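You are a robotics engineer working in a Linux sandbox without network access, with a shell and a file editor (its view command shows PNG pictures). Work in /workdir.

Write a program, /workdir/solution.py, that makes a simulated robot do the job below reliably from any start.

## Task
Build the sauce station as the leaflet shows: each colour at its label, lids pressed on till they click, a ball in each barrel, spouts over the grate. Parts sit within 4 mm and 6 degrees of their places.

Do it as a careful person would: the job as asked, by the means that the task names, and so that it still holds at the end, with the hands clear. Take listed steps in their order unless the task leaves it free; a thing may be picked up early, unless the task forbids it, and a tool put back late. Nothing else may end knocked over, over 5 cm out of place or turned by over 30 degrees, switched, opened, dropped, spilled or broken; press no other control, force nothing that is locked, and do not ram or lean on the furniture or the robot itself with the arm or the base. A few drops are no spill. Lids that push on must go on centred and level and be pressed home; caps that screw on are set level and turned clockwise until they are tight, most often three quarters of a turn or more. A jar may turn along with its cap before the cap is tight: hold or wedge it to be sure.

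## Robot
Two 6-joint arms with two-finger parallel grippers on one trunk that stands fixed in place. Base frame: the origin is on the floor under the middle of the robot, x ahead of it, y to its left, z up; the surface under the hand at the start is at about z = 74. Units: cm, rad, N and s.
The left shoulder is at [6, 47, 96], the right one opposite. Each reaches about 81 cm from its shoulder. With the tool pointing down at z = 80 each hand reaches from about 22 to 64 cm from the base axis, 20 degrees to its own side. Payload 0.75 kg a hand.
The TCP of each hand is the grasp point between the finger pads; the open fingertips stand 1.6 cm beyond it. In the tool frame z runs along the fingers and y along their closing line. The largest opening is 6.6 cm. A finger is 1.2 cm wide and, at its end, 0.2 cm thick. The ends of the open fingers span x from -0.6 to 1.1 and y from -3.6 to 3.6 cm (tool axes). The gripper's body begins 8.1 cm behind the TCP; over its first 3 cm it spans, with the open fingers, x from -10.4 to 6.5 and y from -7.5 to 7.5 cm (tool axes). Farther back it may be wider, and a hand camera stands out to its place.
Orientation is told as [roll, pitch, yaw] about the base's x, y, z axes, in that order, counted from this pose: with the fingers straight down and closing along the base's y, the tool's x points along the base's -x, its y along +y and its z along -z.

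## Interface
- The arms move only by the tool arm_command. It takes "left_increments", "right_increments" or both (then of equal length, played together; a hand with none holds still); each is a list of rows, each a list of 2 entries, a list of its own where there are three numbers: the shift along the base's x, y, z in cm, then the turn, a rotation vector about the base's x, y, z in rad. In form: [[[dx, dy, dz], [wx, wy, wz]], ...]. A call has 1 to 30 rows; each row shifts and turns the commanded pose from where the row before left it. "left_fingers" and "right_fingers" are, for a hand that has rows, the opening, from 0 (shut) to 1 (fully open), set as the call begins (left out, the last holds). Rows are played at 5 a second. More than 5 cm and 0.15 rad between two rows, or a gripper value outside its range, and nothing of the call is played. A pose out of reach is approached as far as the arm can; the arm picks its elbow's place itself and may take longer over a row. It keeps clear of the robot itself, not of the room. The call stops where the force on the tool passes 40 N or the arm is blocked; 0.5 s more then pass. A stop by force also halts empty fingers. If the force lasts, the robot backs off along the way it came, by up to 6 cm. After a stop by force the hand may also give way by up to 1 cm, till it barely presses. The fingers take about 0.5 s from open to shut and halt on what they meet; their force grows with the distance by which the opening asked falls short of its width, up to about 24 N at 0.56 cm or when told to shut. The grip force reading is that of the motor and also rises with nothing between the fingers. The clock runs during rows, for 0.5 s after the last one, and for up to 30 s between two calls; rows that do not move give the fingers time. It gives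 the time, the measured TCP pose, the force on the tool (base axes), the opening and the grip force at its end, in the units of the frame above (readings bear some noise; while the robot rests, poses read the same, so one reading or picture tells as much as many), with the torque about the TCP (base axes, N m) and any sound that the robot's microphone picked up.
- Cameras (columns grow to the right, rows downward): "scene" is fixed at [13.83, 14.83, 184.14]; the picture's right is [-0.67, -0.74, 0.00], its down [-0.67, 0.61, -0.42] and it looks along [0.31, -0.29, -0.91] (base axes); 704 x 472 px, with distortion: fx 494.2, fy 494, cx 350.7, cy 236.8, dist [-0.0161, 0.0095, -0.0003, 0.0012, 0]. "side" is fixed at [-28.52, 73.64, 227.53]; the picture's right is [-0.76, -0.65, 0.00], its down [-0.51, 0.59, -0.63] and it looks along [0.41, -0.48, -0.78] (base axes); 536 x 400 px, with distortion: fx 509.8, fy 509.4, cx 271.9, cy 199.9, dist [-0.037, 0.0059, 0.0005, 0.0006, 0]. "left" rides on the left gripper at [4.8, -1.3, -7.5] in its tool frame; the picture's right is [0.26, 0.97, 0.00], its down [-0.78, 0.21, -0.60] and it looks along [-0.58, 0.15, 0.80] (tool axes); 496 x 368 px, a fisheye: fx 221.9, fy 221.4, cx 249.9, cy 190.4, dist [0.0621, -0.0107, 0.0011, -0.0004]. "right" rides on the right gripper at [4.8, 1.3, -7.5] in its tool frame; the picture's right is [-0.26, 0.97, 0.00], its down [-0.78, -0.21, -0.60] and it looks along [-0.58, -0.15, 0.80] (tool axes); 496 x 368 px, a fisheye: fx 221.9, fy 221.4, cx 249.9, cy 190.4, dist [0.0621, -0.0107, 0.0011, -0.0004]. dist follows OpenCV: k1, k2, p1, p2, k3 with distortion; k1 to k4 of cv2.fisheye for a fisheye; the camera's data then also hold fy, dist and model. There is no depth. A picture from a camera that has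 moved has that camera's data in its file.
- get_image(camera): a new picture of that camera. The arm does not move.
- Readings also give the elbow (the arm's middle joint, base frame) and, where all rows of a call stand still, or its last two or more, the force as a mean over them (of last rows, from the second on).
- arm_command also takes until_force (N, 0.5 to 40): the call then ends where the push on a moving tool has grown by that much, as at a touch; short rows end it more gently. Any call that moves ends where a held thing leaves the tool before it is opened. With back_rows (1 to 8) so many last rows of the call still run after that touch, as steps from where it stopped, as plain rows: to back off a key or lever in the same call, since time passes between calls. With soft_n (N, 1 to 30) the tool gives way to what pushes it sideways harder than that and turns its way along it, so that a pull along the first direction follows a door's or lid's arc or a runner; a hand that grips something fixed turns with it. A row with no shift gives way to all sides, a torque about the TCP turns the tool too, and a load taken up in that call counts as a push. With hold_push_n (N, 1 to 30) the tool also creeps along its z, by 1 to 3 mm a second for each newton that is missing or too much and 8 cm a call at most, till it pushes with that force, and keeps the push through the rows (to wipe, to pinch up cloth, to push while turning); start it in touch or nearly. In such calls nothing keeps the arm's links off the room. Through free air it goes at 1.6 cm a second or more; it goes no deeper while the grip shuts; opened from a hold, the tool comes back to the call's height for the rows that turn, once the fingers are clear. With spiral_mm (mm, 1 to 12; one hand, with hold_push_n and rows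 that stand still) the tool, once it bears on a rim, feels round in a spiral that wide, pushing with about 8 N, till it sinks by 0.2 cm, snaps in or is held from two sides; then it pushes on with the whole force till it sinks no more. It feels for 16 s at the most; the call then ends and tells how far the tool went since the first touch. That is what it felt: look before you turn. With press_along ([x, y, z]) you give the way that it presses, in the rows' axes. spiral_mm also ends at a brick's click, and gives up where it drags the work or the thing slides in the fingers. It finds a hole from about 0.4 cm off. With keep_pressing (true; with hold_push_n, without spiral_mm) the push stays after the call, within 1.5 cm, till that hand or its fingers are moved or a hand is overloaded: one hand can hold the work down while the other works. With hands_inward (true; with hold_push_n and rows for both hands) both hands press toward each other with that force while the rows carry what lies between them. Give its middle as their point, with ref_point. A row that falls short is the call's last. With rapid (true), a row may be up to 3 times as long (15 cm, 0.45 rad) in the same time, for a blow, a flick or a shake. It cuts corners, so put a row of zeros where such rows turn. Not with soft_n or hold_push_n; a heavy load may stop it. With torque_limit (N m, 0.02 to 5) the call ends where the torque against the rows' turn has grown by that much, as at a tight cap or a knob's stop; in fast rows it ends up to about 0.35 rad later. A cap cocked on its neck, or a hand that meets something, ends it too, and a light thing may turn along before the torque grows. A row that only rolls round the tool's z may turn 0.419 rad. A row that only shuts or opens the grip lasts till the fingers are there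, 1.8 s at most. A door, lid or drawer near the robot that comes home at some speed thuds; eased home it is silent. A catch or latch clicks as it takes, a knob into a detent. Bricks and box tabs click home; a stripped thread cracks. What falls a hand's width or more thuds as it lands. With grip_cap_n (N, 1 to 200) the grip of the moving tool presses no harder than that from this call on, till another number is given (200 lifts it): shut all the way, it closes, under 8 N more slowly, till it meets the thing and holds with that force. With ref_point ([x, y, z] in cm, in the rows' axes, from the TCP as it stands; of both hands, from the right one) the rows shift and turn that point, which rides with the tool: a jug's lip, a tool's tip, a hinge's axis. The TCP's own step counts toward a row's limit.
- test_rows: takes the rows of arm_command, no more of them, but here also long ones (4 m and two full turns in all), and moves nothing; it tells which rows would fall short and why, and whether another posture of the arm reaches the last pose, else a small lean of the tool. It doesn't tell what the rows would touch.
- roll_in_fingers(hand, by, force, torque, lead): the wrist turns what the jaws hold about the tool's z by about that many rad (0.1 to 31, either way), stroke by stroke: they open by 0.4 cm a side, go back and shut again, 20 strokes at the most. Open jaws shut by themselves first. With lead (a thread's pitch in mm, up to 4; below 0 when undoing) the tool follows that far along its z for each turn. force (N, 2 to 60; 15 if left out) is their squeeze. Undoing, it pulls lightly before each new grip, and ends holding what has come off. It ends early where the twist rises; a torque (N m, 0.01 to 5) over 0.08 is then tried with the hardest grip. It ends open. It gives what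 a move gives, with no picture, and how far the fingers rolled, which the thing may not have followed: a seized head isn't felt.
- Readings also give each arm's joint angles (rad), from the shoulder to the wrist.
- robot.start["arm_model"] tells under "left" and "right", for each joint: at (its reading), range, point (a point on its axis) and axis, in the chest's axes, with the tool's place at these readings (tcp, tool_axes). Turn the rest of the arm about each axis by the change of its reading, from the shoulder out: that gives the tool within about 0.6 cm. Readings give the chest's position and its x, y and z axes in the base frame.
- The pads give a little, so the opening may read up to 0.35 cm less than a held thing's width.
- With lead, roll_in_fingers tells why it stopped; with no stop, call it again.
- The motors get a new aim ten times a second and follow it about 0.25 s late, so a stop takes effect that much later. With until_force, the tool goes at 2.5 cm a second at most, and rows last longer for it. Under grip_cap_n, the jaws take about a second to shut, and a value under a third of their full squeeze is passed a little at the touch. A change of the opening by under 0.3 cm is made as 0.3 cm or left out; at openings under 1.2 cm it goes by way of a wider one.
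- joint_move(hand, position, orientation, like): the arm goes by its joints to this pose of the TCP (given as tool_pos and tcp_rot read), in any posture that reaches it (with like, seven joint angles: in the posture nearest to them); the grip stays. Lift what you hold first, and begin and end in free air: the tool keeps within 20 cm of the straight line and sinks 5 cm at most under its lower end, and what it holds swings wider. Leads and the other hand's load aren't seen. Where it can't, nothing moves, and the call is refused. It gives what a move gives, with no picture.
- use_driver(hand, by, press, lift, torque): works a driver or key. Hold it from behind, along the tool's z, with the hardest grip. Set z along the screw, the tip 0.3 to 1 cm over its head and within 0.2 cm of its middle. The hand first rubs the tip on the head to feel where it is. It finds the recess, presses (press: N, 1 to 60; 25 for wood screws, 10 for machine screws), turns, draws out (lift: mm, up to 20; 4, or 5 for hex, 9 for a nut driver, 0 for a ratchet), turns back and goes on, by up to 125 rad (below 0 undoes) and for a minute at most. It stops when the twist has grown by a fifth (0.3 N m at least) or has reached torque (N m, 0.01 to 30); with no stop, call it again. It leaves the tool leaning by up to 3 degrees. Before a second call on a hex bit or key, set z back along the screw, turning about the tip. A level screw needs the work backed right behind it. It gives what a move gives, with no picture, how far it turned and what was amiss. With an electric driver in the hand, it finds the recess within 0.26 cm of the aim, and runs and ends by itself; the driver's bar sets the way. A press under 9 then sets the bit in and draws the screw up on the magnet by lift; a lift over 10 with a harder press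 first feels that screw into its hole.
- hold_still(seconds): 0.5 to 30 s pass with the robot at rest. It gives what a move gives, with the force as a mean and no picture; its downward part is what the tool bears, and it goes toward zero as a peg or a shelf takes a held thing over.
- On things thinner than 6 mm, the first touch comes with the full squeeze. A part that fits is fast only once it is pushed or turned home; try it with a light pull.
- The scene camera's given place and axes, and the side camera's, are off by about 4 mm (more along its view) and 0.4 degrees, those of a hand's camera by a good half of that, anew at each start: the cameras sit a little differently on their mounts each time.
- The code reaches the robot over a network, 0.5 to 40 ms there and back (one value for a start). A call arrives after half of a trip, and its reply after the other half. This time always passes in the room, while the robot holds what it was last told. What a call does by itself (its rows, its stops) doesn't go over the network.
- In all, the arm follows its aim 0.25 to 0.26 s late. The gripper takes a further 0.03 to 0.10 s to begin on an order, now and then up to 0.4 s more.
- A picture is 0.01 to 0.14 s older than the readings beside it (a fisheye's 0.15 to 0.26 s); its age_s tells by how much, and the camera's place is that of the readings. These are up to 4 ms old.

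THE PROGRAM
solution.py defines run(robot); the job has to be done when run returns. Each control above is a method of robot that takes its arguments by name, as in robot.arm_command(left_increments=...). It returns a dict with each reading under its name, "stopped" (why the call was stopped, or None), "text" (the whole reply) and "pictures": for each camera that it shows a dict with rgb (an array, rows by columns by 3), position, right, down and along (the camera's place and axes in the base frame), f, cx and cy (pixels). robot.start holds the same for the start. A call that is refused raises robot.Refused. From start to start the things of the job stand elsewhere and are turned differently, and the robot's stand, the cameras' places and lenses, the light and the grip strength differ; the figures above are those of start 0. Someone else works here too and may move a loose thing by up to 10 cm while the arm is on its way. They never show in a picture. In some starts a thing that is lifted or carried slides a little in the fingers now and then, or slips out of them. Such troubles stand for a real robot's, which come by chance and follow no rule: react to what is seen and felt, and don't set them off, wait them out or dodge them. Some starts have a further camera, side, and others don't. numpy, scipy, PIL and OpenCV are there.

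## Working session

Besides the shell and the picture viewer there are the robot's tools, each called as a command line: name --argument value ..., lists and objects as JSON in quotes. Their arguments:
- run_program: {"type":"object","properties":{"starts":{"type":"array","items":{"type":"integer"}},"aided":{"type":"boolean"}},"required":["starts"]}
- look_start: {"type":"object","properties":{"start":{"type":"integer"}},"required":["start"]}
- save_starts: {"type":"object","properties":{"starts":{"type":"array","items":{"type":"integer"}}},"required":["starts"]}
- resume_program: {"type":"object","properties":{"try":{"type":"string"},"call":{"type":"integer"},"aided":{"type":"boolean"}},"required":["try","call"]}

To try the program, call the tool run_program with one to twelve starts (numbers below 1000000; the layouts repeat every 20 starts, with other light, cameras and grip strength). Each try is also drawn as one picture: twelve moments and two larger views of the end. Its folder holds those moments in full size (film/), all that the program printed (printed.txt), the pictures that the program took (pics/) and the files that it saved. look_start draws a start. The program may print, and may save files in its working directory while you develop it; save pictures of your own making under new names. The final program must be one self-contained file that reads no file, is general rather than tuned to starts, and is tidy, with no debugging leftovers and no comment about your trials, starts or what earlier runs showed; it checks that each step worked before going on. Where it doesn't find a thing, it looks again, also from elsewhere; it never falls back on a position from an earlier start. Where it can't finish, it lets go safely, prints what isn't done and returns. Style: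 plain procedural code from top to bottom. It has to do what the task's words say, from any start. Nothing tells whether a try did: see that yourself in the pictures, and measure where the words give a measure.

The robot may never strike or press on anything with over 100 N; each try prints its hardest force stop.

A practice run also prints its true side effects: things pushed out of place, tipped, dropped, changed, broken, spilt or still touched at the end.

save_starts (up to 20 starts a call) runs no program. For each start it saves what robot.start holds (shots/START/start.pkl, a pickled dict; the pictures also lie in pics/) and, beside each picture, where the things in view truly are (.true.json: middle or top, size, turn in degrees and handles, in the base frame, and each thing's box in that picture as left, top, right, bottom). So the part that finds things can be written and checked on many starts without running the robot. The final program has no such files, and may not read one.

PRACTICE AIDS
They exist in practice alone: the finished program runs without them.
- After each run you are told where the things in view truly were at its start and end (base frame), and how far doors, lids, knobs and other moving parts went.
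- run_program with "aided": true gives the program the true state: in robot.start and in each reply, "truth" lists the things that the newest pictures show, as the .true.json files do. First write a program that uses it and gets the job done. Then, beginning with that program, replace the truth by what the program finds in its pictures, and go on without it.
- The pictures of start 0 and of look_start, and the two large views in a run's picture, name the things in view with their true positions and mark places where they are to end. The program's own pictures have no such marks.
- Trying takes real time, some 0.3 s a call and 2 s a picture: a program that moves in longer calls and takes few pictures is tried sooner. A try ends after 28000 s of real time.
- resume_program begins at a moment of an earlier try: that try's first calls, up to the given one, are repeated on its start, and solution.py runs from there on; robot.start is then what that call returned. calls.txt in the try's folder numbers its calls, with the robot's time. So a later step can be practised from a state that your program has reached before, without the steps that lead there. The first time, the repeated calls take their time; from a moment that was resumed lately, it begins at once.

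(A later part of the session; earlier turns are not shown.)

run_program --starts '[260,261,262,263,264,265,266,267,268,269,270,271]'

```text
start 260: the program ran to its end; ended at 1347 s after 736 calls; force stops 0; side effects: none; picture: runs/029_start260/film.png
truly, at the start (base frame, cm): sauce station middle [50.4, -8.9, 77.3], turned -95.0 degrees; brown sauce jar middle [59.7, 12.4, 79.4], turned -93.0 degrees; pump barrel middle [44.5, -30.9, 80.4], turned -87.0 degrees; valve ball middle [41.5, 29.1, 75.2], turned -93.0 degrees; pump spring middle [37.0, -31.8, 76.6], turned -87.0 degrees; brown plunger middle [55.8, -43.6, 79.1], turned -87.0 degrees; yellow sauce jar middle [60.6, 29.8, 79.4], turned -93.0 degrees; pump barrel middle [44.8, -37.5, 80.4], turned -87.0 degrees; valve ball middle [41.2, 22.1, 75.2], turned -93.0 degrees; pump spring middle [37.4, -38.2, 76.6], turned -87.0 degrees; yellow plunger middle [55.1, -30.4, 79.1], turned -87.0 degrees; red sauce jar middle [60.1, 21.1, 79.4], turned -93.0 degrees; pump barrel middle [45.1, -44.1, 80.4], turned -87.0 degrees; valve ball middle [40.8, 15.1, 75.2], turned -93.0 degrees; pump spring middle [37.7, -44.5, 76.6], turned -87.0 degrees; red plunger middle [55.4, -37.0, 79.1], turned -87.0 degrees
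truly, at the end (base frame, cm): sauce station middle [39.3, -5.9, 77.3], turned -91.0 degrees; brown sauce jar middle [42.8, 2.6, 80.2], turned -111.0 degrees; pump barrel middle [42.6, -6.1, 82.5], turned -62.0 degrees; pump spring middle [42.8, 2.7, 88.9], turned -107.0 degrees; brown plunger middle [39.7, 2.6, 88.4], turned -91.0 degrees; yellow sauce jar middle [42.6, -6.0, 80.2], turned -131.0 degrees; pump barrel middle [42.7, 2.6, 82.4], turned -74.0 degrees; pump spring middle [42.5, -6.2, 89.0], turned -72.0 degrees; yellow plunger middle [39.5, -6.0, 88.5], turned -91.0 degrees; red sauce jar middle [42.3, -14.5, 80.2], turned -141.0 degrees; pump barrel middle [42.3, -14.5, 82.4], turned -52.0 degrees; pump spring middle [42.3, -14.5, 88.9], turned -62.0 degrees; red plunger middle [39.4, -14.4, 88.4], turned -91.0 degrees; drip grate middle [34.7, -5.8, 76.1], turned 89.0 degrees; brown pump lid middle [42.8, 2.6, 85.4], turned 69.0 degrees; yellow pump lid middle [42.6, -6.0, 85.5], turned 99.0 degrees
The sauce station is built.

start 261: the program ran to its end; ended at 1372 s after 759 calls; force stops 0; side effects: none; picture: runs/029_start261/film.png
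truly, at the start (base frame, cm): sauce station middle [43.6, -4.4, 77.3], turned -88.0 degrees; brown sauce jar middle [53.8, 17.5, 79.4], turned -90.0 degrees; pump barrel middle [40.7, -24.7, 80.4], turned -87.0 degrees; valve ball middle [34.8, 33.2, 75.2], turned -90.0 degrees; pump spring middle [33.2, -25.6, 76.6], turned -87.0 degrees; brown plunger middle [52.0, -37.3, 79.1], turned -87.0 degrees; yellow sauce jar middle [53.8, 34.9, 79.4], turned -90.0 degrees; pump barrel middle [41.0, -31.3, 80.4], turned -87.0 degrees; valve ball middle [34.8, 26.2, 75.2], turned -90.0 degrees; pump spring middle [33.6, -32.0, 76.6], turned -87.0 degrees; yellow plunger middle [51.3, -24.1, 79.1], turned -87.0 degrees; red sauce jar middle [53.8, 26.2, 79.4], turned -90.0 degrees; pump barrel middle [41.4, -37.9, 80.4], turned -87.0 degrees; valve ball middle [34.8, 19.2, 75.2], turned -90.0 degrees; pump spring middle [33.9, -38.4, 76.6], turned -87.0 degrees; red plunger middle [51.6, -30.7, 79.1], turned -87.0 degrees
truly, at the end (base frame, cm): sauce station middle [38.3, -3.2, 77.3], turned -87.0 degrees; brown sauce jar middle [41.1, 5.6, 80.2], turned -107.0 degrees; pump barrel middle [42.0, -11.7, 82.4], turned -77.0 degrees; pump spring middle [41.1, 5.7, 88.9], turned -121.0 degrees; brown plunger middle [38.1, 5.4, 88.4], turned -86.0 degrees; yellow sauce jar middle [41.5, -3.1, 80.2], turned -137.0 degrees; pump barrel middle [41.1, 5.6, 82.4], turned -87.0 degrees; pump spring middle [41.4, -3.0, 88.9], turned -60.0 degrees; yellow plunger middle [38.4, -3.2, 88.4], turned -87.0 degrees; red sauce jar middle [42.0, -11.7, 80.2], turned -75.0 degrees; pump barrel middle [41.5, -3.0, 82.4], turned -44.0 degrees; pump spring middle [41.9, -11.7, 88.9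], turned -64.0 degrees; red plunger middle [38.9, -11.8, 88.4], turned -87.0 degrees; drip grate middle [33.8, -3.4, 76.1], turned 93.0 degrees; brown pump lid middle [41.1, 5.6, 85.4], turned 166.0 degrees; yellow pump lid middle [41.5, -3.1, 85.4], turned 86.0 degrees
The sauce station is built.

start 262: the program ran to its end; ended at 1669 s after 882 calls; force stops 0; side effects: none; picture: runs/029_start262/film.png
truly, at the start (base frame, cm): sauce station middle [54.0, -8.5, 77.3], turned -150.0 degrees; brown sauce jar middle [58.8, 12.5, 79.4], turned -90.0 degrees; pump barrel middle [49.0, -27.3, 80.4], turned -92.0 degrees; valve ball middle [39.8, 28.2, 75.2], turned -90.0 degrees; pump spring middle [41.5, -27.5, 76.6], turned -92.0 degrees; brown plunger middle [59.2, -40.8, 79.1], turned -92.0 degrees; yellow sauce jar middle [58.8, 29.9, 79.4], turned -90.0 degrees; pump barrel middle [48.8, -33.9, 80.4], turned -92.0 degrees; valve ball middle [39.8, 21.2, 75.2], turned -90.0 degrees; pump spring middle [41.3, -33.9, 76.6], turned -92.0 degrees; yellow plunger middle [59.6, -27.7, 79.1], turned -92.0 degrees; red sauce jar middle [58.8, 21.2, 79.4], turned -90.0 degrees; pump barrel middle [48.5, -40.5, 80.4], turned -92.0 degrees; valve ball middle [39.8, 14.2, 75.2], turned -90.0 degrees; pump spring middle [41.1, -40.3, 76.6], turned -92.0 degrees; red plunger middle [59.4, -34.2, 79.1], turned -92.0 degrees
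truly, at the end (base frame, cm): sauce station middle [40.4, -6.9, 77.3], turned -89.0 degrees; brown sauce jar middle [43.5, 1.8, 80.2], turned -106.0 degrees; pump barrel middle [43.9, -15.5, 82.4], turned -79.0 degrees; pump spring middle [43.5, 1.8, 88.9], turned -122.0 degrees; brown plunger middle [40.4, 1.7, 88.4], turned -89.0 degrees; yellow sauce jar middle [43.6, -6.8, 80.2], turned -148.0 degrees; pump barrel middle [43.5, 1.8, 82.4], turned -80.0 degrees; pump spring middle [43.7, -6.9, 88.9], turned -71.0 degrees; yellow plunger middle [40.6, -7.0, 88.4], turned -89.0 degrees; red sauce jar middle [43.8, -15.4, 80.2], turned -138.0 degrees; pump barrel middle [43.6, -6.9, 82.4], turned -51.0 degrees; pump spring middle [43.8, -15.5, 88.9], turned -64.0 degrees; red plunger middle [40.9, -15.5, 88.4], turned -89.0 degrees; drip grate middle [35.7, -6.8, 76.1], turned 91.0 degrees; brown pump lid middle [43.5, 1.8, 85.4], turned 71.0 degrees; yellow pump lid middle [43.6, -6.8, 85.4], turned 92.0 degrees
The sauce station is built.

start 263: the program ran to its end; ended at 522 s after 182 calls; force stops 0; side effects: none; picture: runs/029_start263/film.png
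truly, at the start (base frame, cm): sauce station middle [53.5, -4.0, 77.3], turned 84.0 degrees; brown sauce jar middle [60.5, 18.4, 79.4], turned -90.0 degrees; pump barrel middle [44.9, -24.5, 80.4], turned -90.0 degrees; valve ball middle [41.5, 34.1, 75.2], turned -90.0 degrees; pump spring middle [37.4, -25.0, 76.6], turned -90.0 degrees; brown plunger middle [55.6, -37.6, 79.1], turned -90.0 degrees; yellow sauce jar middle [60.5, 35.8, 79.4], turned -90.0 degrees; pump barrel middle [45.0, -31.1, 80.4], turned -90.0 degrees; valve ball middle [41.5, 27.1, 75.2], turned -90.0 degrees; pump spring middle [37.5, -31.4, 76.6], turned -90.0 degrees; yellow plunger middle [55.5, -24.4, 79.1], turned -90.0 degrees; red sauce jar middle [60.5, 27.1, 79.4], turned -90.0 degrees; pump barrel middle [45.0, -37.7, 80.4], turned -90.0 degrees; valve ball middle [41.5, 20.1, 75.2], turned -90.0 degrees; pump spring middle [37.5, -37.8, 76.6], turned -90.0 degrees; red plunger middle [55.6, -31.0, 79.1], turned -90.0 degrees
truly, at the end (base frame, cm): sauce station middle [44.4, -4.8, 77.3], turned -4.0 degrees; brown sauce jar middle [60.5, 18.4, 79.4], turned -90.0 degrees; pump barrel middle [44.9, -24.5, 80.4], turned -90.0 degrees; valve ball middle [41.5, 34.1, 75.2], turned -90.0 degrees; pump spring middle [37.4, -25.0, 76.6], turned -90.0 degrees; brown plunger middle [55.6, -37.6, 79.1], turned -90.0 degrees; yellow sauce jar middle [60.5, 35.8, 79.4], turned -90.0 degrees; pump barrel middle [45.0, -31.1, 80.4], turned -90.0 degrees; valve ball middle [41.5, 27.1, 75.2], turned -90.0 degrees; pump spring middle [37.5, -31.4, 76.6], turned -90.0 degrees; yellow plunger middle [55.5, -24.4, 79.1], turned -90.0 degrees; red sauce jar middle [60.5, 27.1, 79.4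], turned -90.0 degrees; pump barrel middle [45.0, -37.7, 80.4], turned -90.0 degrees; valve ball middle [41.5, 20.1, 75.2], turned -90.0 degrees; pump spring middle [37.5, -37.8, 76.6], turned -90.0 degrees; red plunger middle [55.6, -31.0, 79.1], turned -90.0 degrees
Stopped because the grate is out of reach. Steps not done: grate, jar, lid, barrel, ball, spring, plunger.

start 264: the program ran to its end; ended at 1477 s after 829 calls; force stops 0; side effects: none; picture: runs/029_start264/film.png
truly, at the start (base frame, cm): sauce station middle [56.3, -4.6, 77.3], turned 91.0 degrees; brown sauce jar middle [61.9, 17.9, 79.4], turned -89.0 degrees; pump barrel middle [48.0, -26.2, 80.4], turned -95.0 degrees; valve ball middle [42.7, 33.4, 75.2], turned -89.0 degrees; pump spring middle [40.4, -26.0, 76.6], turned -95.0 degrees; brown plunger middle [57.3, -40.4, 79.1], turned -95.0 degrees; yellow sauce jar middle [61.7, 35.3, 79.4], turned -89.0 degrees; pump barrel middle [47.4, -32.8, 80.4], turned -95.0 degrees; valve ball middle [42.8, 26.4, 75.2], turned -89.0 degrees; pump spring middle [39.9, -32.4, 76.6], turned -95.0 degrees; yellow plunger middle [58.5, -27.2, 79.1], turned -95.0 degrees; red sauce jar middle [61.8, 26.6, 79.4], turned -89.0 degrees; pump barrel middle [46.7, -39.4, 80.4], turned -95.0 degrees; valve ball middle [42.9, 19.4, 75.2], turned -89.0 degrees; pump spring middle [39.3, -38.8, 76.6], turned -95.0 degrees; red plunger middle [57.9, -33.8, 79.1], turned -95.0 degrees
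truly, at the end (base frame, cm): sauce station middle [45.3, -5.4, 77.3], turned -2.0 degrees; brown sauce jar middle [36.9, -1.9, 80.2], turned -121.0 degrees; pump barrel middle [45.6, -2.2, 82.4], turned -72.0 degrees; valve ball middle [45.5, -2.1, 78.4], turned -116.0 degrees; pump spring middle [54.0, -2.4, 88.9], turned -141.0 degrees; brown plunger middle [36.8, -5.0, 88.4], turned -3.0 degrees; yellow sauce jar middle [45.5, -2.2, 80.2], turned -131.0 degrees; pump barrel middle [54.0, -2.5, 82.4], turned -31.0 degrees; valve ball middle [54.1, -2.5, 78.4], turned -118.0 degrees; pump spring middle [45.6, -2.2, 88.9], turned -24.0 degrees; yellow plunger middle [45.4, -5.2, 88.4], turned -2.0 degrees; red sauce jar middle [54.1, -2.5, 80.2], turned -62.0 degrees; pump barrel middle [37.0, -1.9, 82.4], turned -50.0 degrees; valve ball middle [36.9, -2.0, 78.4], turned -108.0 degrees; pump spring middle [37.0, -2.0, 88.9], turned -54.0 degrees; red plunger middle [53.9, -5.5, 88.4], turned -2.0 degrees
The sauce station is built.

start 265: the program ran to its end; ended at 1438 s after 837 calls; force stops 0; side effects: none; picture: runs/029_start265/film.png
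truly, at the start (base frame, cm): sauce station middle [57.2, -2.6, 77.3], turned -90.0 degrees; brown sauce jar middle [66.8, 18.2, 79.4], turned -89.0 degrees; pump barrel middle [55.0, -21.5, 80.4], turned -88.0 degrees; valve ball middle [47.5, 33.6, 75.2], turned -89.0 degrees; pump spring middle [47.6, -22.2, 76.6], turned -88.0 degrees; brown plunger middle [66.0, -34.4, 79.1], turned -88.0 degrees; yellow sauce jar middle [66.5, 35.6, 79.4], turned -89.0 degrees; pump barrel middle [55.2, -28.1, 80.4], turned -88.0 degrees; valve ball middle [47.7, 26.6, 75.2], turned -89.0 degrees; pump spring middle [47.7, -28.6, 76.6], turned -88.0 degrees; yellow plunger middle [65.7, -21.2, 79.1], turned -88.0 degrees; red sauce jar middle [66.7, 26.9, 79.4], turned -89.0 degrees; pump barrel middle [55.4, -34.7, 80.4], turned -88.0 degrees; valve ball middle [47.8, 19.6, 75.2], turned -89.0 degrees; pump spring middle [47.9, -35.0, 76.6], turned -88.0 degrees; red plunger middle [65.8, -27.8, 79.1], turned -88.0 degrees
truly, at the end (base frame, cm): sauce station middle [46.7, -2.8, 77.3], turned -91.0 degrees; brown sauce jar middle [50.1, 5.8, 80.2], turned -82.0 degrees; pump barrel middle [49.9, -2.7, 82.4], turned -69.0 degrees; valve ball middle [50.0, -2.7, 78.4], turned -120.0 degrees; pump spring middle [50.3, 5.9, 88.9], turned -120.0 degrees; brown plunger middle [47.1, 5.8, 88.4], turned -89.0 degrees; yellow sauce jar middle [49.9, -2.8, 80.2], turned -130.0 degrees; pump barrel middle [50.2, 5.8, 82.4], turned -30.0 degrees; valve ball middle [50.1, 5.8, 78.4], turned -101.0 degrees; pump spring middle [49.9, -2.7, 88.9], turned -88.0 degrees; yellow plunger middle [46.9, -2.6, 88.4], turned -91.0 degrees; red sauce jar middle [49.9, -11.4, 80.2], turned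 -140.0 degrees; pump barrel middle [50.0, -11.4, 82.4], turned -63.0 degrees; valve ball middle [50.1, -11.3, 78.4], turned -132.0 degrees; pump spring middle [50.0, -11.2, 88.9], turned -65.0 degrees; red plunger middle [47.0, -11.3, 88.4], turned -90.0 degrees
The sauce station is built.

start 266: the program ran to its end; ended at 1392 s after 780 calls; force stops 0; side effects: none; picture: runs/029_start266/film.png
truly, at the start (base frame, cm): sauce station middle [48.7, -9.1, 77.3], turned -86.0 degrees; brown sauce jar middle [59.0, 11.9, 79.4], turned -95.0 degrees; pump barrel middle [49.5, -30.2, 80.4], turned -96.0 degrees; valve ball middle [41.3, 29.0, 75.2], turned -95.0 degrees; pump spring middle [42.0, -29.9, 76.6], turned -96.0 degrees; brown plunger middle [58.8, -44.4, 79.1], turned -96.0 degrees; yellow sauce jar middle [60.3, 29.2, 79.4], turned -95.0 degrees; pump barrel middle [48.9, -36.7, 80.4], turned -96.0 degrees; valve ball middle [40.7, 22.1, 75.2], turned -95.0 degrees; pump spring middle [41.4, -36.3, 76.6], turned -96.0 degrees; yellow plunger middle [60.1, -31.2, 79.1], turned -96.0 degrees; red sauce jar middle [59.7, 20.6, 79.4], turned -95.0 degrees; pump barrel middle [48.2, -43.3, 80.4], turned -96.0 degrees; valve ball middle [40.2, 15.1, 75.2], turned -95.0 degrees; pump spring middle [40.8, -42.7, 76.6], turned -96.0 degrees; red plunger middle [59.5, -37.8, 79.1], turned -96.0 degrees
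truly, at the end (base frame, cm): sauce station middle [41.9, -7.2, 77.3], turned -89.0 degrees; brown sauce jar middle [44.9, 1.5, 80.2], turned -108.0 degrees; pump barrel middle [45.3, -15.7, 82.5], turned -78.0 degrees; valve ball middle [44.9, 1.7, 78.5], turned -115.0 degrees; pump spring middle [44.9, 1.6, 89.0], turned -109.0 degrees; brown plunger middle [41.9, 1.6, 88.5], turned -89.0 degrees; yellow sauce jar middle [45.1, -7.1, 80.2], turned -149.0 degrees; pump barrel middle [44.9, 1.6, 82.5], turned -80.0 degrees; valve ball middle [45.3, -7.0, 78.4], turned -106.0 degrees; pump spring middle [45.2, -7.0, 88.9], turned -80.0 degrees; yellow plunger middle [42.2, -7.1, 88.4], turned -89.0 degrees; red sauce jar middle [45.2, -15.7, 80.2], turned -151.0 degrees; pump barrel middle [45.2, -7.0, 82.4], turned -61.0 degrees; valve ball middle [45.3, -15.7, 78.5], turned -135.0 degrees; pump spring middle [45.3, -15.7, 89.0], turned -64.0 degrees; red plunger middle [42.2, -15.7, 88.5], turned -89.0 degrees
The sauce station is built.

start 267: the program ran to its end; ended at 1586 s after 844 calls; force stops 0; side effects: none; picture: runs/029_start267/film.png
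truly, at the start (base frame, cm): sauce station middle [50.2, -3.7, 77.3], turned 139.0 degrees; brown sauce jar middle [53.8, 17.5, 79.4], turned -90.0 degrees; pump barrel middle [46.1, -24.9, 80.4], turned -90.0 degrees; valve ball middle [34.8, 33.2, 75.2], turned -90.0 degrees; pump spring middle [38.6, -25.4, 76.6], turned -90.0 degrees; brown plunger middle [56.8, -38.0, 79.1], turned -90.0 degrees; yellow sauce jar middle [53.8, 34.9, 79.4], turned -90.0 degrees; pump barrel middle [46.1, -31.5, 80.4], turned -90.0 degrees; valve ball middle [34.8, 26.2, 75.2], turned -90.0 degrees; pump spring middle [38.6, -31.8, 76.6], turned -90.0 degrees; yellow plunger middle [56.7, -24.8, 79.1], turned -90.0 degrees; red sauce jar middle [53.8, 26.2, 79.4], turned -90.0 degrees; pump barrel middle [46.1, -38.1, 80.4], turned -90.0 degrees; valve ball middle [34.8, 19.2, 75.2], turned -90.0 degrees; pump spring middle [38.6, -38.2, 76.6], turned -90.0 degrees; red plunger middle [56.8, -31.4, 79.1], turned -90.0 degrees
truly, at the end (base frame, cm): sauce station middle [44.8, -5.8, 77.3], turned -3.0 degrees; brown sauce jar middle [36.4, -2.1, 80.2], turned -122.0 degrees; pump barrel middle [44.9, -2.6, 82.4], turned -73.0 degrees; pump spring middle [53.5, -3.1, 88.9], turned -134.0 degrees; brown plunger middle [36.2, -5.2, 88.4], turned -4.0 degrees; yellow sauce jar middle [44.9, -2.7, 80.2], turned -124.0 degrees; pump barrel middle [53.5, -3.2, 82.4], turned -41.0 degrees; pump spring middle [45.0, -2.5, 88.9], turned -75.0 degrees; yellow plunger middle [44.7, -5.5, 88.4], turned -4.0 degrees; red sauce jar middle [53.5, -3.1, 80.2], turned -72.0 degrees; pump barrel middle [36.3, -2.2, 82.4], turned -46.0 degrees; pump spring middle [36.3, -2.3, 88.9],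 turned -46.0 degrees; red plunger middle [53.3, -6.1, 88.4], turned -4.0 degrees; drip grate middle [44.6, -10.4, 76.1], turned -3.0 degrees; brown pump lid middle [36.4, -2.1, 85.4], turned -130.0 degrees; yellow pump lid middle [44.9, -2.7, 85.4], turned 116.0 degrees
The sauce station is built.

start 268: the program ran to its end; ended at 1341 s after 744 calls; force stops 0; side effects: none; picture: runs/029_start268/film.png
truly, at the start (base frame, cm): sauce station middle [46.7, -3.8, 77.3], turned -89.0 degrees; brown sauce jar middle [54.3, 16.9, 79.4], turned -89.0 degrees; pump barrel middle [42.3, -26.5, 80.4], turned -94.0 degrees; valve ball middle [35.0, 32.3, 75.2], turned -89.0 degrees; pump spring middle [34.8, -26.5, 76.6], turned -94.0 degrees; brown plunger middle [52.1, -40.4, 79.1], turned -94.0 degrees; yellow sauce jar middle [54.0, 34.3, 79.4], turned -89.0 degrees; pump barrel middle [41.9, -33.1, 80.4], turned -94.0 degrees; valve ball middle [35.1, 25.3, 75.2], turned -89.0 degrees; pump spring middle [34.4, -32.9, 76.6], turned -94.0 degrees; yellow plunger middle [53.0, -27.2, 79.1], turned -94.0 degrees; red sauce jar middle [54.1, 25.6, 79.4], turned -89.0 degrees; pump barrel middle [41.5, -39.7, 80.4], turned -94.0 degrees; valve ball middle [35.2, 18.3, 75.2], turned -89.0 degrees; pump spring middle [34.0, -39.3, 76.6], turned -94.0 degrees; red plunger middle [52.5, -33.8, 79.1], turned -94.0 degrees
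truly, at the end (base frame, cm): sauce station middle [36.9, -3.9, 77.3], turned -89.0 degrees; brown sauce jar middle [40.0, 4.7, 80.2], turned -109.0 degrees; pump barrel middle [39.9, -3.8, 82.4], turned -67.0 degrees; valve ball middle [40.1, 4.7, 78.4], turned -114.0 degrees; pump spring middle [40.0, 4.7, 88.9], turned -119.0 degrees; brown plunger middle [37.0, 4.6, 88.4], turned -89.0 degrees; yellow sauce jar middle [40.0, -3.9, 80.2], turned -138.0 degrees; pump barrel middle [40.0, 4.7, 82.4], turned -29.0 degrees; valve ball middle [39.9, -3.8, 78.4], turned -109.0 degrees; pump spring middle [39.8, -3.7, 88.9], turned -68.0 degrees; yellow plunger middle [36.8, -3.8, 88.4], turned -89.0 degrees; red sauce jar middle [40.3, -12.5, 80.2], turned -89.0 degrees; pump barrel middle [40.3, -12.6, 82.4], turned -69.0 degrees; valve ball middle [40.3, -12.5, 78.4], turned -105.0 degrees; pump spring middle [40.3, -12.6, 88.9], turned -59.0 degrees; red plunger middle [37.2, -12.6, 88.4], turned -89.0 degrees
The sauce station is built.

start 269: the program ran to its end; ended at 1778 s after 967 calls; force stops 2, the hardest at 40 N; side effects: none; picture: runs/029_start269/film.png
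truly, at the start (base frame, cm): sauce station middle [41.9, -14.2, 77.3], turned 166.0 degrees; brown sauce jar middle [51.0, 6.3, 79.4], turned -95.0 degrees; pump barrel middle [40.0, -33.1, 80.4], turned -90.0 degrees; valve ball middle [33.3, 23.5, 75.2], turned -95.0 degrees; pump spring middle [32.5, -33.6, 76.6], turned -90.0 degrees; brown plunger middle [50.6, -46.4, 79.1], turned -90.0 degrees; yellow sauce jar middle [52.4, 23.7, 79.4], turned -95.0 degrees; pump barrel middle [40.0, -39.7, 80.4], turned -90.0 degrees; valve ball middle [32.7, 16.5, 75.2], turned -95.0 degrees; pump spring middle [32.5, -40.0, 76.6], turned -90.0 degrees; yellow plunger middle [50.7, -33.2, 79.1], turned -90.0 degrees; red sauce jar middle [51.7, 15.0, 79.4], turned -95.0 degrees; pump barrel middle [36.9, -46.0, 80.4], turned -93.0 degrees; valve ball middle [32.2, 9.5, 75.2], turned -95.0 degrees; pump spring middle [32.4, -46.4, 76.6], turned -90.0 degrees; red plunger middle [50.6, -39.8, 79.1], turned -90.0 degrees
truly, at the end (base frame, cm): sauce station middle [43.0, -7.5, 77.3], turned -4.0 degrees; brown sauce jar middle [34.7, -3.8, 80.2], turned -114.0 degrees; pump barrel middle [51.9, -4.9, 82.4], turned -32.0 degrees; valve ball middle [34.8, -3.7, 78.4], turned -111.0 degrees; pump spring middle [52.0, -4.8, 88.9], turned -124.0 degrees; brown plunger middle [34.6, -6.7, 88.4], turned -4.0 degrees; yellow sauce jar middle [43.3, -4.4, 80.2], turned -115.0 degrees; pump barrel middle [34.8, -3.8, 82.4], turned -49.0 degrees; valve ball middle [43.3, -4.5, 78.4], turned -102.0 degrees; pump spring middle [43.3, -4.4, 88.9], turned -72.0 degrees; yellow plunger middle [43.2, -7.4, 88.4], turned -4.0 degrees; red sauce jar middle [51.9, -4.9, 80.2], turned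 -64.0 degrees; pump barrel middle [43.4, -4.4, 82.4], turned -47.0 degrees; valve ball middle [51.9, -5.0, 78.4], turned -110.0 degrees; pump spring middle [34.8, -3.8, 88.9], turned -37.0 degrees; red plunger middle [51.6, -7.9, 88.4], turned -6.0 degrees
The sauce station is built.

start 270: the program ran to its end; ended at 1381 s after 754 calls; force stops 0; side effects: none; picture: runs/029_start270/film.png
truly, at the start (base frame, cm): sauce station middle [43.7, -4.5, 77.3], turned -86.0 degrees; brown sauce jar middle [48.8, 17.5, 79.4], turned -90.0 degrees; pump barrel middle [37.1, -25.5, 80.4], turned -84.0 degrees; valve ball middle [29.8, 33.2, 75.2], turned -90.0 degrees; pump spring middle [29.7, -26.8, 76.6], turned -84.0 degrees; brown plunger middle [49.1, -37.4, 79.1], turned -84.0 degrees; yellow sauce jar middle [48.8, 34.9, 79.4], turned -90.0 degrees; pump barrel middle [37.8, -32.0, 80.4], turned -84.0 degrees; valve ball middle [29.8, 26.2, 75.2], turned -90.0 degrees; pump spring middle [30.4, -33.2, 76.6], turned -84.0 degrees; yellow plunger middle [47.6, -24.3, 79.1], turned -84.0 degrees; red sauce jar middle [48.8, 26.2, 79.4], turned -90.0 degrees; pump barrel middle [38.5, -38.6, 80.4], turned -84.0 degrees; valve ball middle [29.8, 19.2, 75.2], turned -90.0 degrees; pump spring middle [31.1, -39.5, 76.6], turned -84.0 degrees; red plunger middle [48.4, -30.9, 79.1], turned -84.0 degrees
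truly, at the end (base frame, cm): sauce station middle [39.5, -3.7, 77.3], turned -85.0 degrees; brown sauce jar middle [42.0, 5.2, 80.2], turned -96.0 degrees; pump barrel middle [43.4, -11.9, 82.5], turned -73.0 degrees; valve ball middle [42.1, 5.0, 78.5], turned -115.0 degrees; pump spring middle [42.1, 5.1, 89.0], turned -114.0 degrees; brown plunger middle [39.1, 4.9, 88.5], turned -84.0 degrees; yellow sauce jar middle [42.7, -3.4, 80.2], turned -145.0 degrees; pump barrel middle [42.8, -3.4, 82.4], turned -62.0 degrees; pump spring middle [42.8, -3.4, 88.9], turned -106.0 degrees; yellow plunger middle [39.9, -3.7, 88.4], turned -85.0 degrees; red sauce jar middle [43.5, -12.0, 80.2], turned -76.0 degrees; pump barrel middle [42.1, 5.1, 82.5], turned -77.0 degrees; pump spring middle [43.4, -12.0, 89.0], turned -61.0 degrees; red plunger middle [40.4, -12.2, 88.5], turned -85.0 degrees; drip grate middle [34.8, -4.0, 76.1], turned 95.0 degrees; brown pump lid middle [42.0, 5.1, 85.5], turned 75.0 degrees
The sauce station is built.

start 271: the program ran to its end; ended at 1309 s after 722 calls; force stops 0; side effects: none; picture: runs/029_start271/film.png
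truly, at the start (base frame, cm): sauce station middle [41.3, -3.7, 77.3], turned -96.0 degrees; brown sauce jar middle [56.2, 17.2, 79.4], turned -91.0 degrees; pump barrel middle [42.5, -26.6, 80.4], turned -97.0 degrees; valve ball middle [37.4, 33.1, 75.2], turned -91.0 degrees; pump spring middle [35.0, -26.2, 76.6], turned -97.0 degrees; brown plunger middle [51.4, -41.1, 79.1], turned -97.0 degrees; yellow sauce jar middle [56.4, 34.6, 79.4], turned -91.0 degrees; pump barrel middle [41.6, -33.2, 80.4], turned -97.0 degrees; valve ball middle [37.3, 26.1, 75.2], turned -91.0 degrees; pump spring middle [34.2, -32.6, 76.6], turned -97.0 degrees; yellow plunger middle [53.0, -28.0, 79.1], turned -97.0 degrees; red sauce jar middle [56.3, 25.9, 79.4], turned -91.0 degrees; pump barrel middle [40.8, -39.7, 80.4], turned -97.0 degrees; valve ball middle [37.3, 19.1, 75.2], turned -91.0 degrees; pump spring middle [33.4, -38.9, 76.6], turned -97.0 degrees; red plunger middle [52.2, -34.5, 79.1], turned -97.0 degrees
truly, at the end (base frame, cm): sauce station middle [38.4, -2.9, 77.3], turned -83.0 degrees; brown sauce jar middle [40.6, 6.1, 80.2], turned -113.0 degrees; pump barrel middle [42.5, -11.0, 82.4], turned -82.0 degrees; valve ball middle [40.5, 6.3, 78.4], turned -123.0 degrees; pump spring middle [40.6, 6.2, 88.9], turned -131.0 degrees; brown plunger middle [37.6, 5.9, 88.4], turned -83.0 degrees; yellow sauce jar middle [41.5, -2.5, 80.2], turned -133.0 degrees; pump barrel middle [40.6, 6.2, 82.4], turned -94.0 degrees; valve ball middle [41.4, -2.5, 78.4], turned -112.0 degrees; pump spring middle [41.4, -2.6, 88.9], turned -72.0 degrees; yellow plunger middle [38.4, -2.9, 88.4], turned -83.0 degrees; red sauce jar middle [42.5, -11.1, 80.2],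 turned -73.0 degrees; pump barrel middle [41.5, -2.5, 82.4], turned -52.0 degrees; valve ball middle [42.5, -11.0, 78.4], turned -146.0 degrees; pump spring middle [42.5, -10.9, 88.9], turned -63.0 degrees; red plunger middle [39.4, -11.3, 88.4], turned -83.0 degrees
The sauce station is built.
```

```bash
cd /workdir && ./py dev/ends.py 029 && cat dev/ends.py && ls runs/029_start263 && tail -40 runs/029_start263/calls.txt
```

```text
import sys,cv2,numpy as np,glob
# ends.py RUN [cols]: last film frame of each start, cropped round the brightest blob (the station)
ims=[]
for d in sorted(glob.glob(f'runs/{sys.argv[1]}_start*')):
    im=cv2.imread(sorted(glob.glob(d+'/film/*.png'))[-1]); g=im.min(2).astype(np.float32)
    sat=(im.max(2).astype(np.float32)-g)
    hsv=cv2.cvtColor(im,cv2.COLOR_BGR2HSV)
    red=((hsv[...,0]<6)|(hsv[...,0]>172))&(hsv[...,1]>110)&(hsv[...,2]>70)
    s=cv2.GaussianBlur((g>np.percentile(g,99)).astype(np.float32),(0,0),16)*(cv2.GaussianBlur(red.astype(np.float32),(0,0),25)+1e-4)
    y,x=np.unravel_index(s.argmax(),s.shape); h=62; k=380/(2*h)
    c=cv2.warpAffine(im,np.array([[k,0,190-k*x],[0,k,190-k*y]],float),(380,380),flags=cv2.INTER_CUBIC)
    cv2.putText(c,d.split('start')[-1],(4,18),0,.7,(0,255,255),2); ims.append(c)
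c=int(sys.argv[2]) if len(sys.argv)>2 else 4
while len(ims)%c: ims.append(np.zeros_like(ims[0]))
cv2.imwrite('tmp/a.png',np.vstack([np.hstack(ims[i:i+c]) for i in range(0,len(ims),c)]))
calls.txt
film
film.png
pics
printed.txt
solution.py
143 394.8 s get_image
144 403.5 s arm_command
145 405.6 s arm_command
146 405.6 s get_image
147 410.8 s arm_command
148 412.6 s arm_command
149 413.9 s arm_command
150 421.0 s arm_command
151 421.0 s get_image
152 426.9 s arm_command
153 427.0 s get_image
154 434.4 s arm_command
155 436.1 s arm_command
156 437.7 s arm_command
157 441.4 s arm_command
158 441.5 s get_image
159 450.4 s arm_command
160 453.7 s arm_command
161 453.7 s get_image
162 460.9 s arm_command
163 462.6 s arm_command
164 464.2 s arm_command
165 471.3 s arm_command
166 472.4 s arm_command
167 472.5 s get_image
168 477.7 s arm_command
169 477.7 s get_image
170 485.3 s arm_command
171 487.0 s arm_command
172 488.3 s arm_command
173 491.7 s arm_command
174 491.7 s get_image
175 499.6 s arm_command
176 500.9 s arm_command
177 500.9 s get_image
178 507.8 s arm_command
179 515.4 s arm_command
180 519.7 s arm_command
181 520.8 s arm_command
182 522.0 s arm_command
```

View /workdir/tmp/a.png

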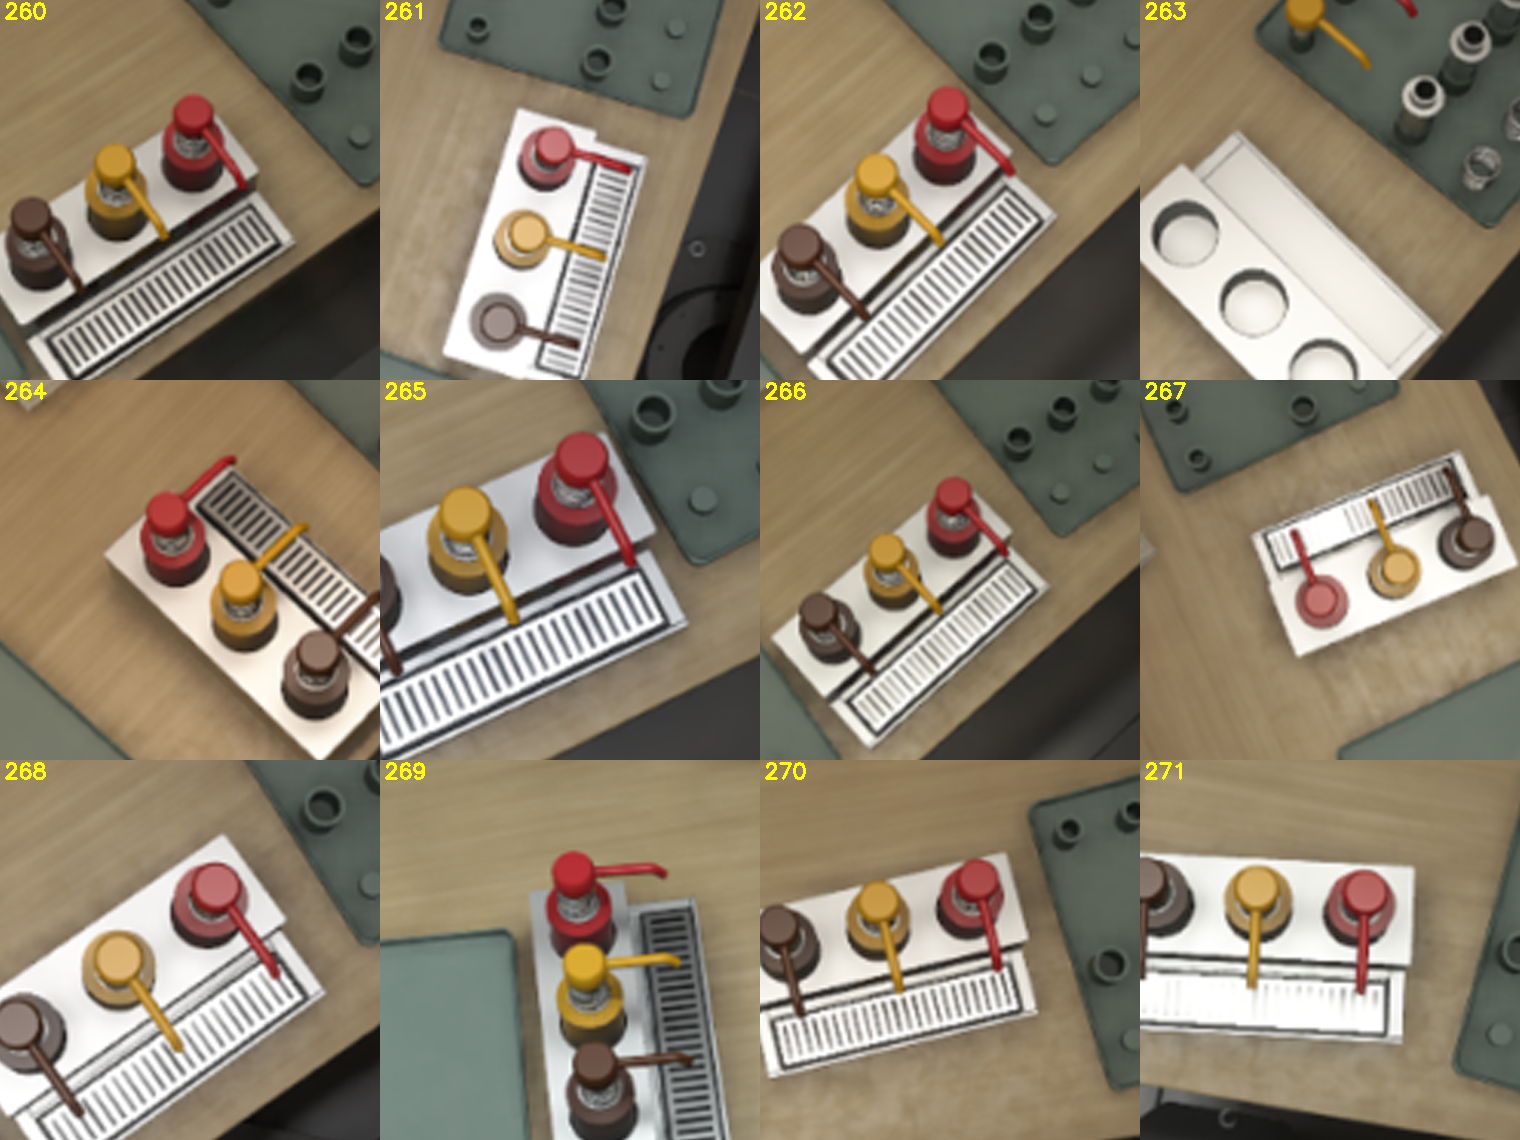

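View /workdir/runs/029_start263/film.png

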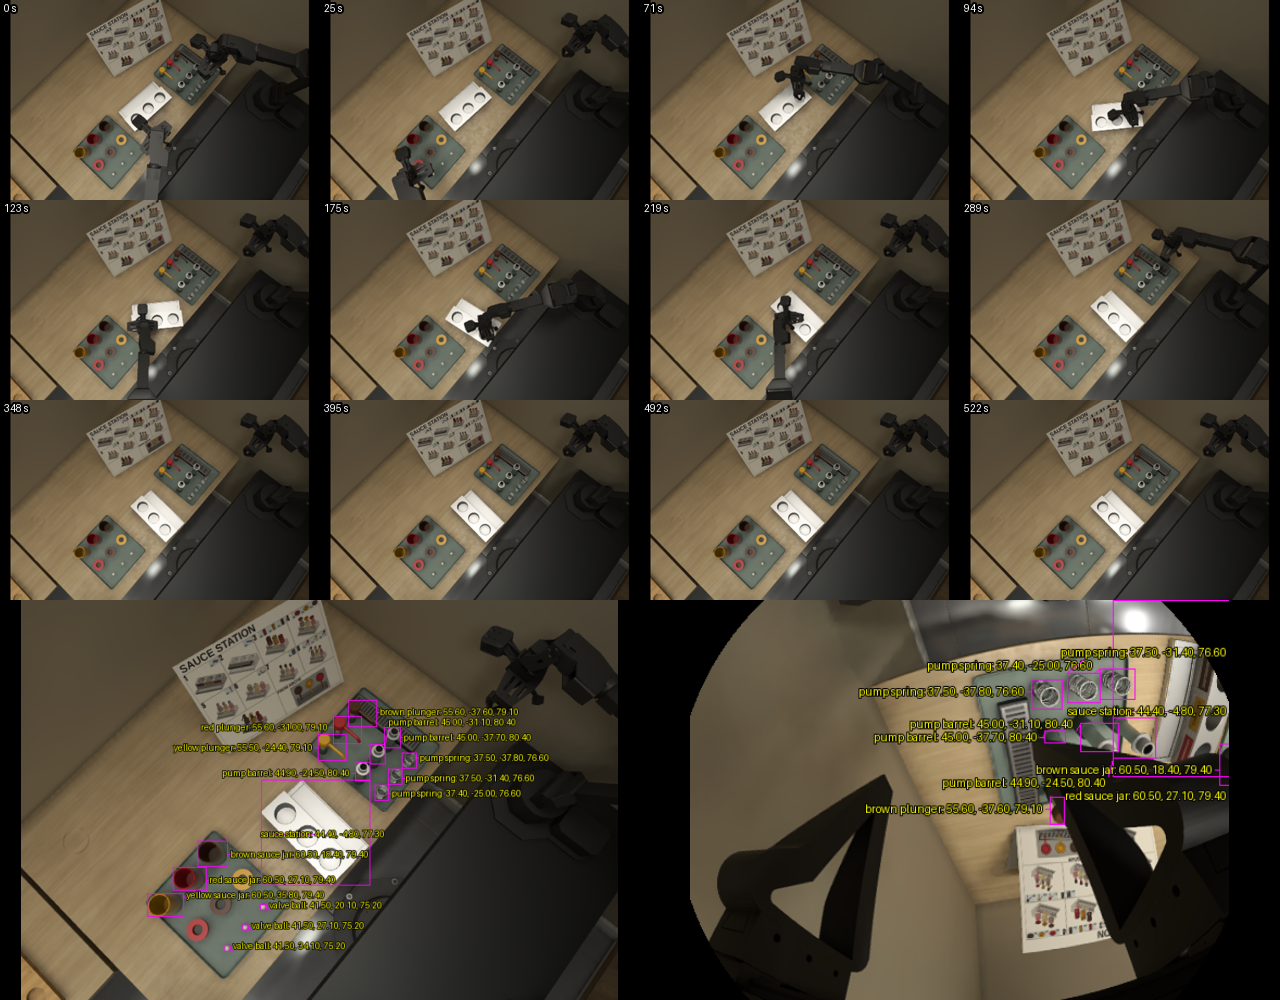

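```bash
cd /workdir && python build.py && grep -n "out of reach" src/*.py | head; grep -n "^def " src/i_job.py src/g_plan.py; cat runs/029_start263/calls.txt | sed -n 95,150p | awk '{printf "%s %s %s; ", $1,$2,$4}'
```

```text
src/a_geometry.py:105:    """Joint angles for a tool pose, elbow up and wrist bent down; None out of reach."""
src/e_motion.py:64:    expect(joints is not None, "a pose is out of reach")
src/h_slide.py:95:    raise Mishap("the station is out of reach")
src/i_job.py:111:    raise Mishap(f"the {kind} is out of reach")
src/i_job.py:321:    raise Mishap(f"the {kind}'s seat is out of reach")
src/i_job.py:418:    raise Mishap("the lid is out of reach")
src/i_job.py:15:def seat(kind, hole):
src/i_job.py:23:def over_seat(kind, hole, gap, turn=0.0):
src/i_job.py:32:def sink_of(name):
src/i_job.py:37:def hover_gap(kind):
src/i_job.py:41:def offset(name, hole, gap):
src/i_job.py:46:def tool_for(name, frame):
src/i_job.py:50:def holds(hand, name):
src/i_job.py:56:def set_loose(name, frame):
src/i_job.py:60:def set_seated(name, hole):
src/i_job.py:67:def let_fall(name):
src/i_job.py:73:def seek(robot, hand, name):
src/i_job.py:96:def stages(kind, hole):
src/i_job.py:102:def choose_grip(usual, name, hole):
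src/i_job.py:114:def make_way(robot, hand, joints):
src/i_job.py:120:def reach_for(robot, hand, name, hold):
src/i_job.py:143:def close_on(robot, hand, name, goal):
src/i_job.py:162:def fetch(robot, usual, name, hole, colour):
src/i_job.py:185:def way_out(name):
src/i_job.py:194:def let_go(robot, hand, name):
src/i_job.py:203:def watch(robot, hand, frame, name, postures):
src/i_job.py:209:def put_back(robot, hand, name):
src/i_job.py:226:def line_up(robot, hand, name, hole, turn):
src/i_job.py:250:def lower(robot, hand, name, hole, turn):
src/i_job.py:266:def inspect(robot, name):
src/i_job.py:283:def sits_right(name, hole):
src/i_job.py:294:def unseat(name):
src/i_job.py:300:def turn_ball(hand, name, hole):
src/i_job.py:309:def choose_seat(hand, name, hole):
src/i_job.py:324:def build_in(robot, hand, name, wanted):
src/i_job.py:347:def confirm(robot, name, hole):
src/i_job.py:360:def overhang(name):
src/i_job.py:366:def push_home(robot, name):
src/i_job.py:385:def dark_disc(view, barrel):
src/i_job.py:394:def ball_inside(robot, name, hole):
src/i_job.py:410:def choose_press(top):
src/i_job.py:421:def press_lid(robot, name):
src/i_job.py:446:def recover(robot):
src/i_job.py:463:def part_for(hand, kind, hole, colour):
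src/i_job.py:476:def assemble(robot, usual, kind, hole, colour):
src/i_job.py:518:def find_furniture(robot):
src/i_job.py:539:def survey(robot):
src/i_job.py:555:def read_labels(robot):
src/i_job.py:566:def holes_for(kind, hand):
src/i_job.py:573:def check_spouts(robot, labels):
src/i_job.py:590:def withdraw(robot):
src/i_job.py:600:def run(robot):
src/g_plan.py:17:def true_pose(hand, joints):
src/g_plan.py:21:def loaded_balls(hand, postures, width=None, loaded=True):
src/g_plan.py:31:def clearances(hand, postures, width=None, partner=None, loaded=True):
src/g_plan.py:44:def least(gaps):
src/g_plan.py:48:def strain(joints):
src/g_plan.py:54:def raised(hand, joints, height):
src/g_plan.py:65:def rise(robot, hand, height, width=None):
src/g_plan.py:70:def route(hand, goal, width):
src/g_plan.py:90:def travel(robot, hand, goal, width=None):
src/g_plan.py:95:def home(hand):
src/g_plan.py:99:def has_fallen(name):
src/g_plan.py:104:def by_rod(name):
src/g_plan.py:109:def grip_of(name):
src/g_plan.py:113:def grip_on(name, tilt, azimuth, along=0.0):
src/g_plan.py:120:def opening(name, room):
src/g_plan.py:124:def posture_costs(hand, tools, width, lifts, any_way_round=False):
src/g_plan.py:142:def plan_grip(hand, name, goal, headroom):
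src/g_plan.py:161:def eye_pose(hand, target, azimuth, down, distance):
src/g_plan.py:167:def viewpoint(hand, points, down, distance, azimuth=None, partner=None):
src/g_plan.py:192:def show(robot, hand, points, down, distance, azimuth=None, partner=None):
src/g_plan.py:202:def overhead(hand, point):
src/g_plan.py:218:def overview(robot):
95 248.8 joint_move; 96 248.8 get_image; 97 252.8 arm_command; 98 254.6 arm_command; 99 257.3 arm_command; 100 259.1 arm_command; 101 261.0 arm_command; 102 268.4 arm_command; 103 270.0 arm_command; 104 270.0 get_image; 105 278.7 arm_command; 106 281.4 arm_command; 107 281.5 get_image; 108 288.8 arm_command; 109 290.5 arm_command; 110 291.8 arm_command; 111 298.9 arm_command; 112 298.9 get_image; 113 307.4 arm_command; 114 310.2 arm_command; 115 310.2 get_image; 116 317.6 arm_command; 117 319.3 arm_command; 118 320.9 arm_command; 119 328.0 arm_command; 120 328.0 get_image; 121 333.8 arm_command; 122 333.9 get_image; 123 341.6 arm_command; 124 343.3 arm_command; 125 344.6 arm_command; 126 348.4 arm_command; 127 348.4 get_image; 128 356.3 arm_command; 129 357.3 arm_command; 130 357.3 get_image; 131 364.6 arm_command; 132 366.4 arm_command; 133 367.9 arm_command; 134 375.4 arm_command; 135 376.6 arm_command; 136 376.6 get_image; 137 381.3 arm_command; 138 381.3 get_image; 139 388.2 arm_command; 140 389.9 arm_command; 141 391.5 arm_command; 142 394.8 arm_command; 143 394.8 get_image; 144 403.5 arm_command; 145 405.6 arm_command; 146 405.6 get_image; 147 410.8 arm_command; 148 412.6 arm_command; 149 413.9 arm_command; 150 421.0 arm_command; 
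```

run_program --starts '[263]' --aided true

```text
start 263: the program ran to its end; ended at 1516 s after 843 calls; force stops 0; side effects: none; picture: runs/030_start263/film.png
truly, at the start (base frame, cm): sauce station middle [53.5, -4.0, 77.3], turned 84.0 degrees; brown sauce jar middle [60.5, 18.4, 79.4], turned -90.0 degrees; pump barrel middle [44.9, -24.5, 80.4], turned -90.0 degrees; valve ball middle [41.5, 34.1, 75.2], turned -90.0 degrees; pump spring middle [37.4, -25.0, 76.6], turned -90.0 degrees; brown plunger middle [55.6, -37.6, 79.1], turned -90.0 degrees; yellow sauce jar middle [60.5, 35.8, 79.4], turned -90.0 degrees; pump barrel middle [45.0, -31.1, 80.4], turned -90.0 degrees; valve ball middle [41.5, 27.1, 75.2], turned -90.0 degrees; pump spring middle [37.5, -31.4, 76.6], turned -90.0 degrees; yellow plunger middle [55.5, -24.4, 79.1], turned -90.0 degrees; red sauce jar middle [60.5, 27.1, 79.4], turned -90.0 degrees; pump barrel middle [45.0, -37.7, 80.4], turned -90.0 degrees; valve ball middle [41.5, 20.1, 75.2], turned -90.0 degrees; pump spring middle [37.5, -37.8, 76.6], turned -90.0 degrees; red plunger middle [55.6, -31.0, 79.1], turned -90.0 degrees
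truly, at the end (base frame, cm): sauce station middle [44.9, -4.2, 77.3], turned -5.0 degrees; brown sauce jar middle [36.6, -0.4, 80.2], turned -116.0 degrees; pump barrel middle [45.0, -1.2, 82.4], turned -66.0 degrees; valve ball middle [36.7, -0.4, 78.4], turned -133.0 degrees; pump spring middle [53.8, -1.7, 89.0], turned -128.0 degrees; brown plunger middle [36.5, -3.5, 88.4], turned -5.0 degrees; yellow sauce jar middle [45.1, -1.1, 80.2], turned -136.0 degrees; pump barrel middle [53.8, -1.7, 82.5], turned -106.0 degrees; valve ball middle [53.9, -1.7, 78.5], turned -86.0 degrees; pump spring middle [45.0, -1.2, 88.9], turned -106.0 degrees; yellow plunger middle [44.7, -4.1, 88.4], turned -6.0 degrees; red sauce jar middle [53.7, -1.7, 80.2], turned -67.0 degrees; pump barrel middle [36.6, -0.5, 82.4], turned -48.0 degrees; valve ball middle [45.0, -1.3, 78.4], turned -106.0 degrees; pump spring middle [36.6, -0.4, 88.9], turned -46.0 degrees; red plunger middle [53.6, -4.7, 88.5], turned -5.0 degrees
mishap 352 lid 1 the lid is not where it was
The sauce station is built.
calls 843 real 1228 cpu 167
```

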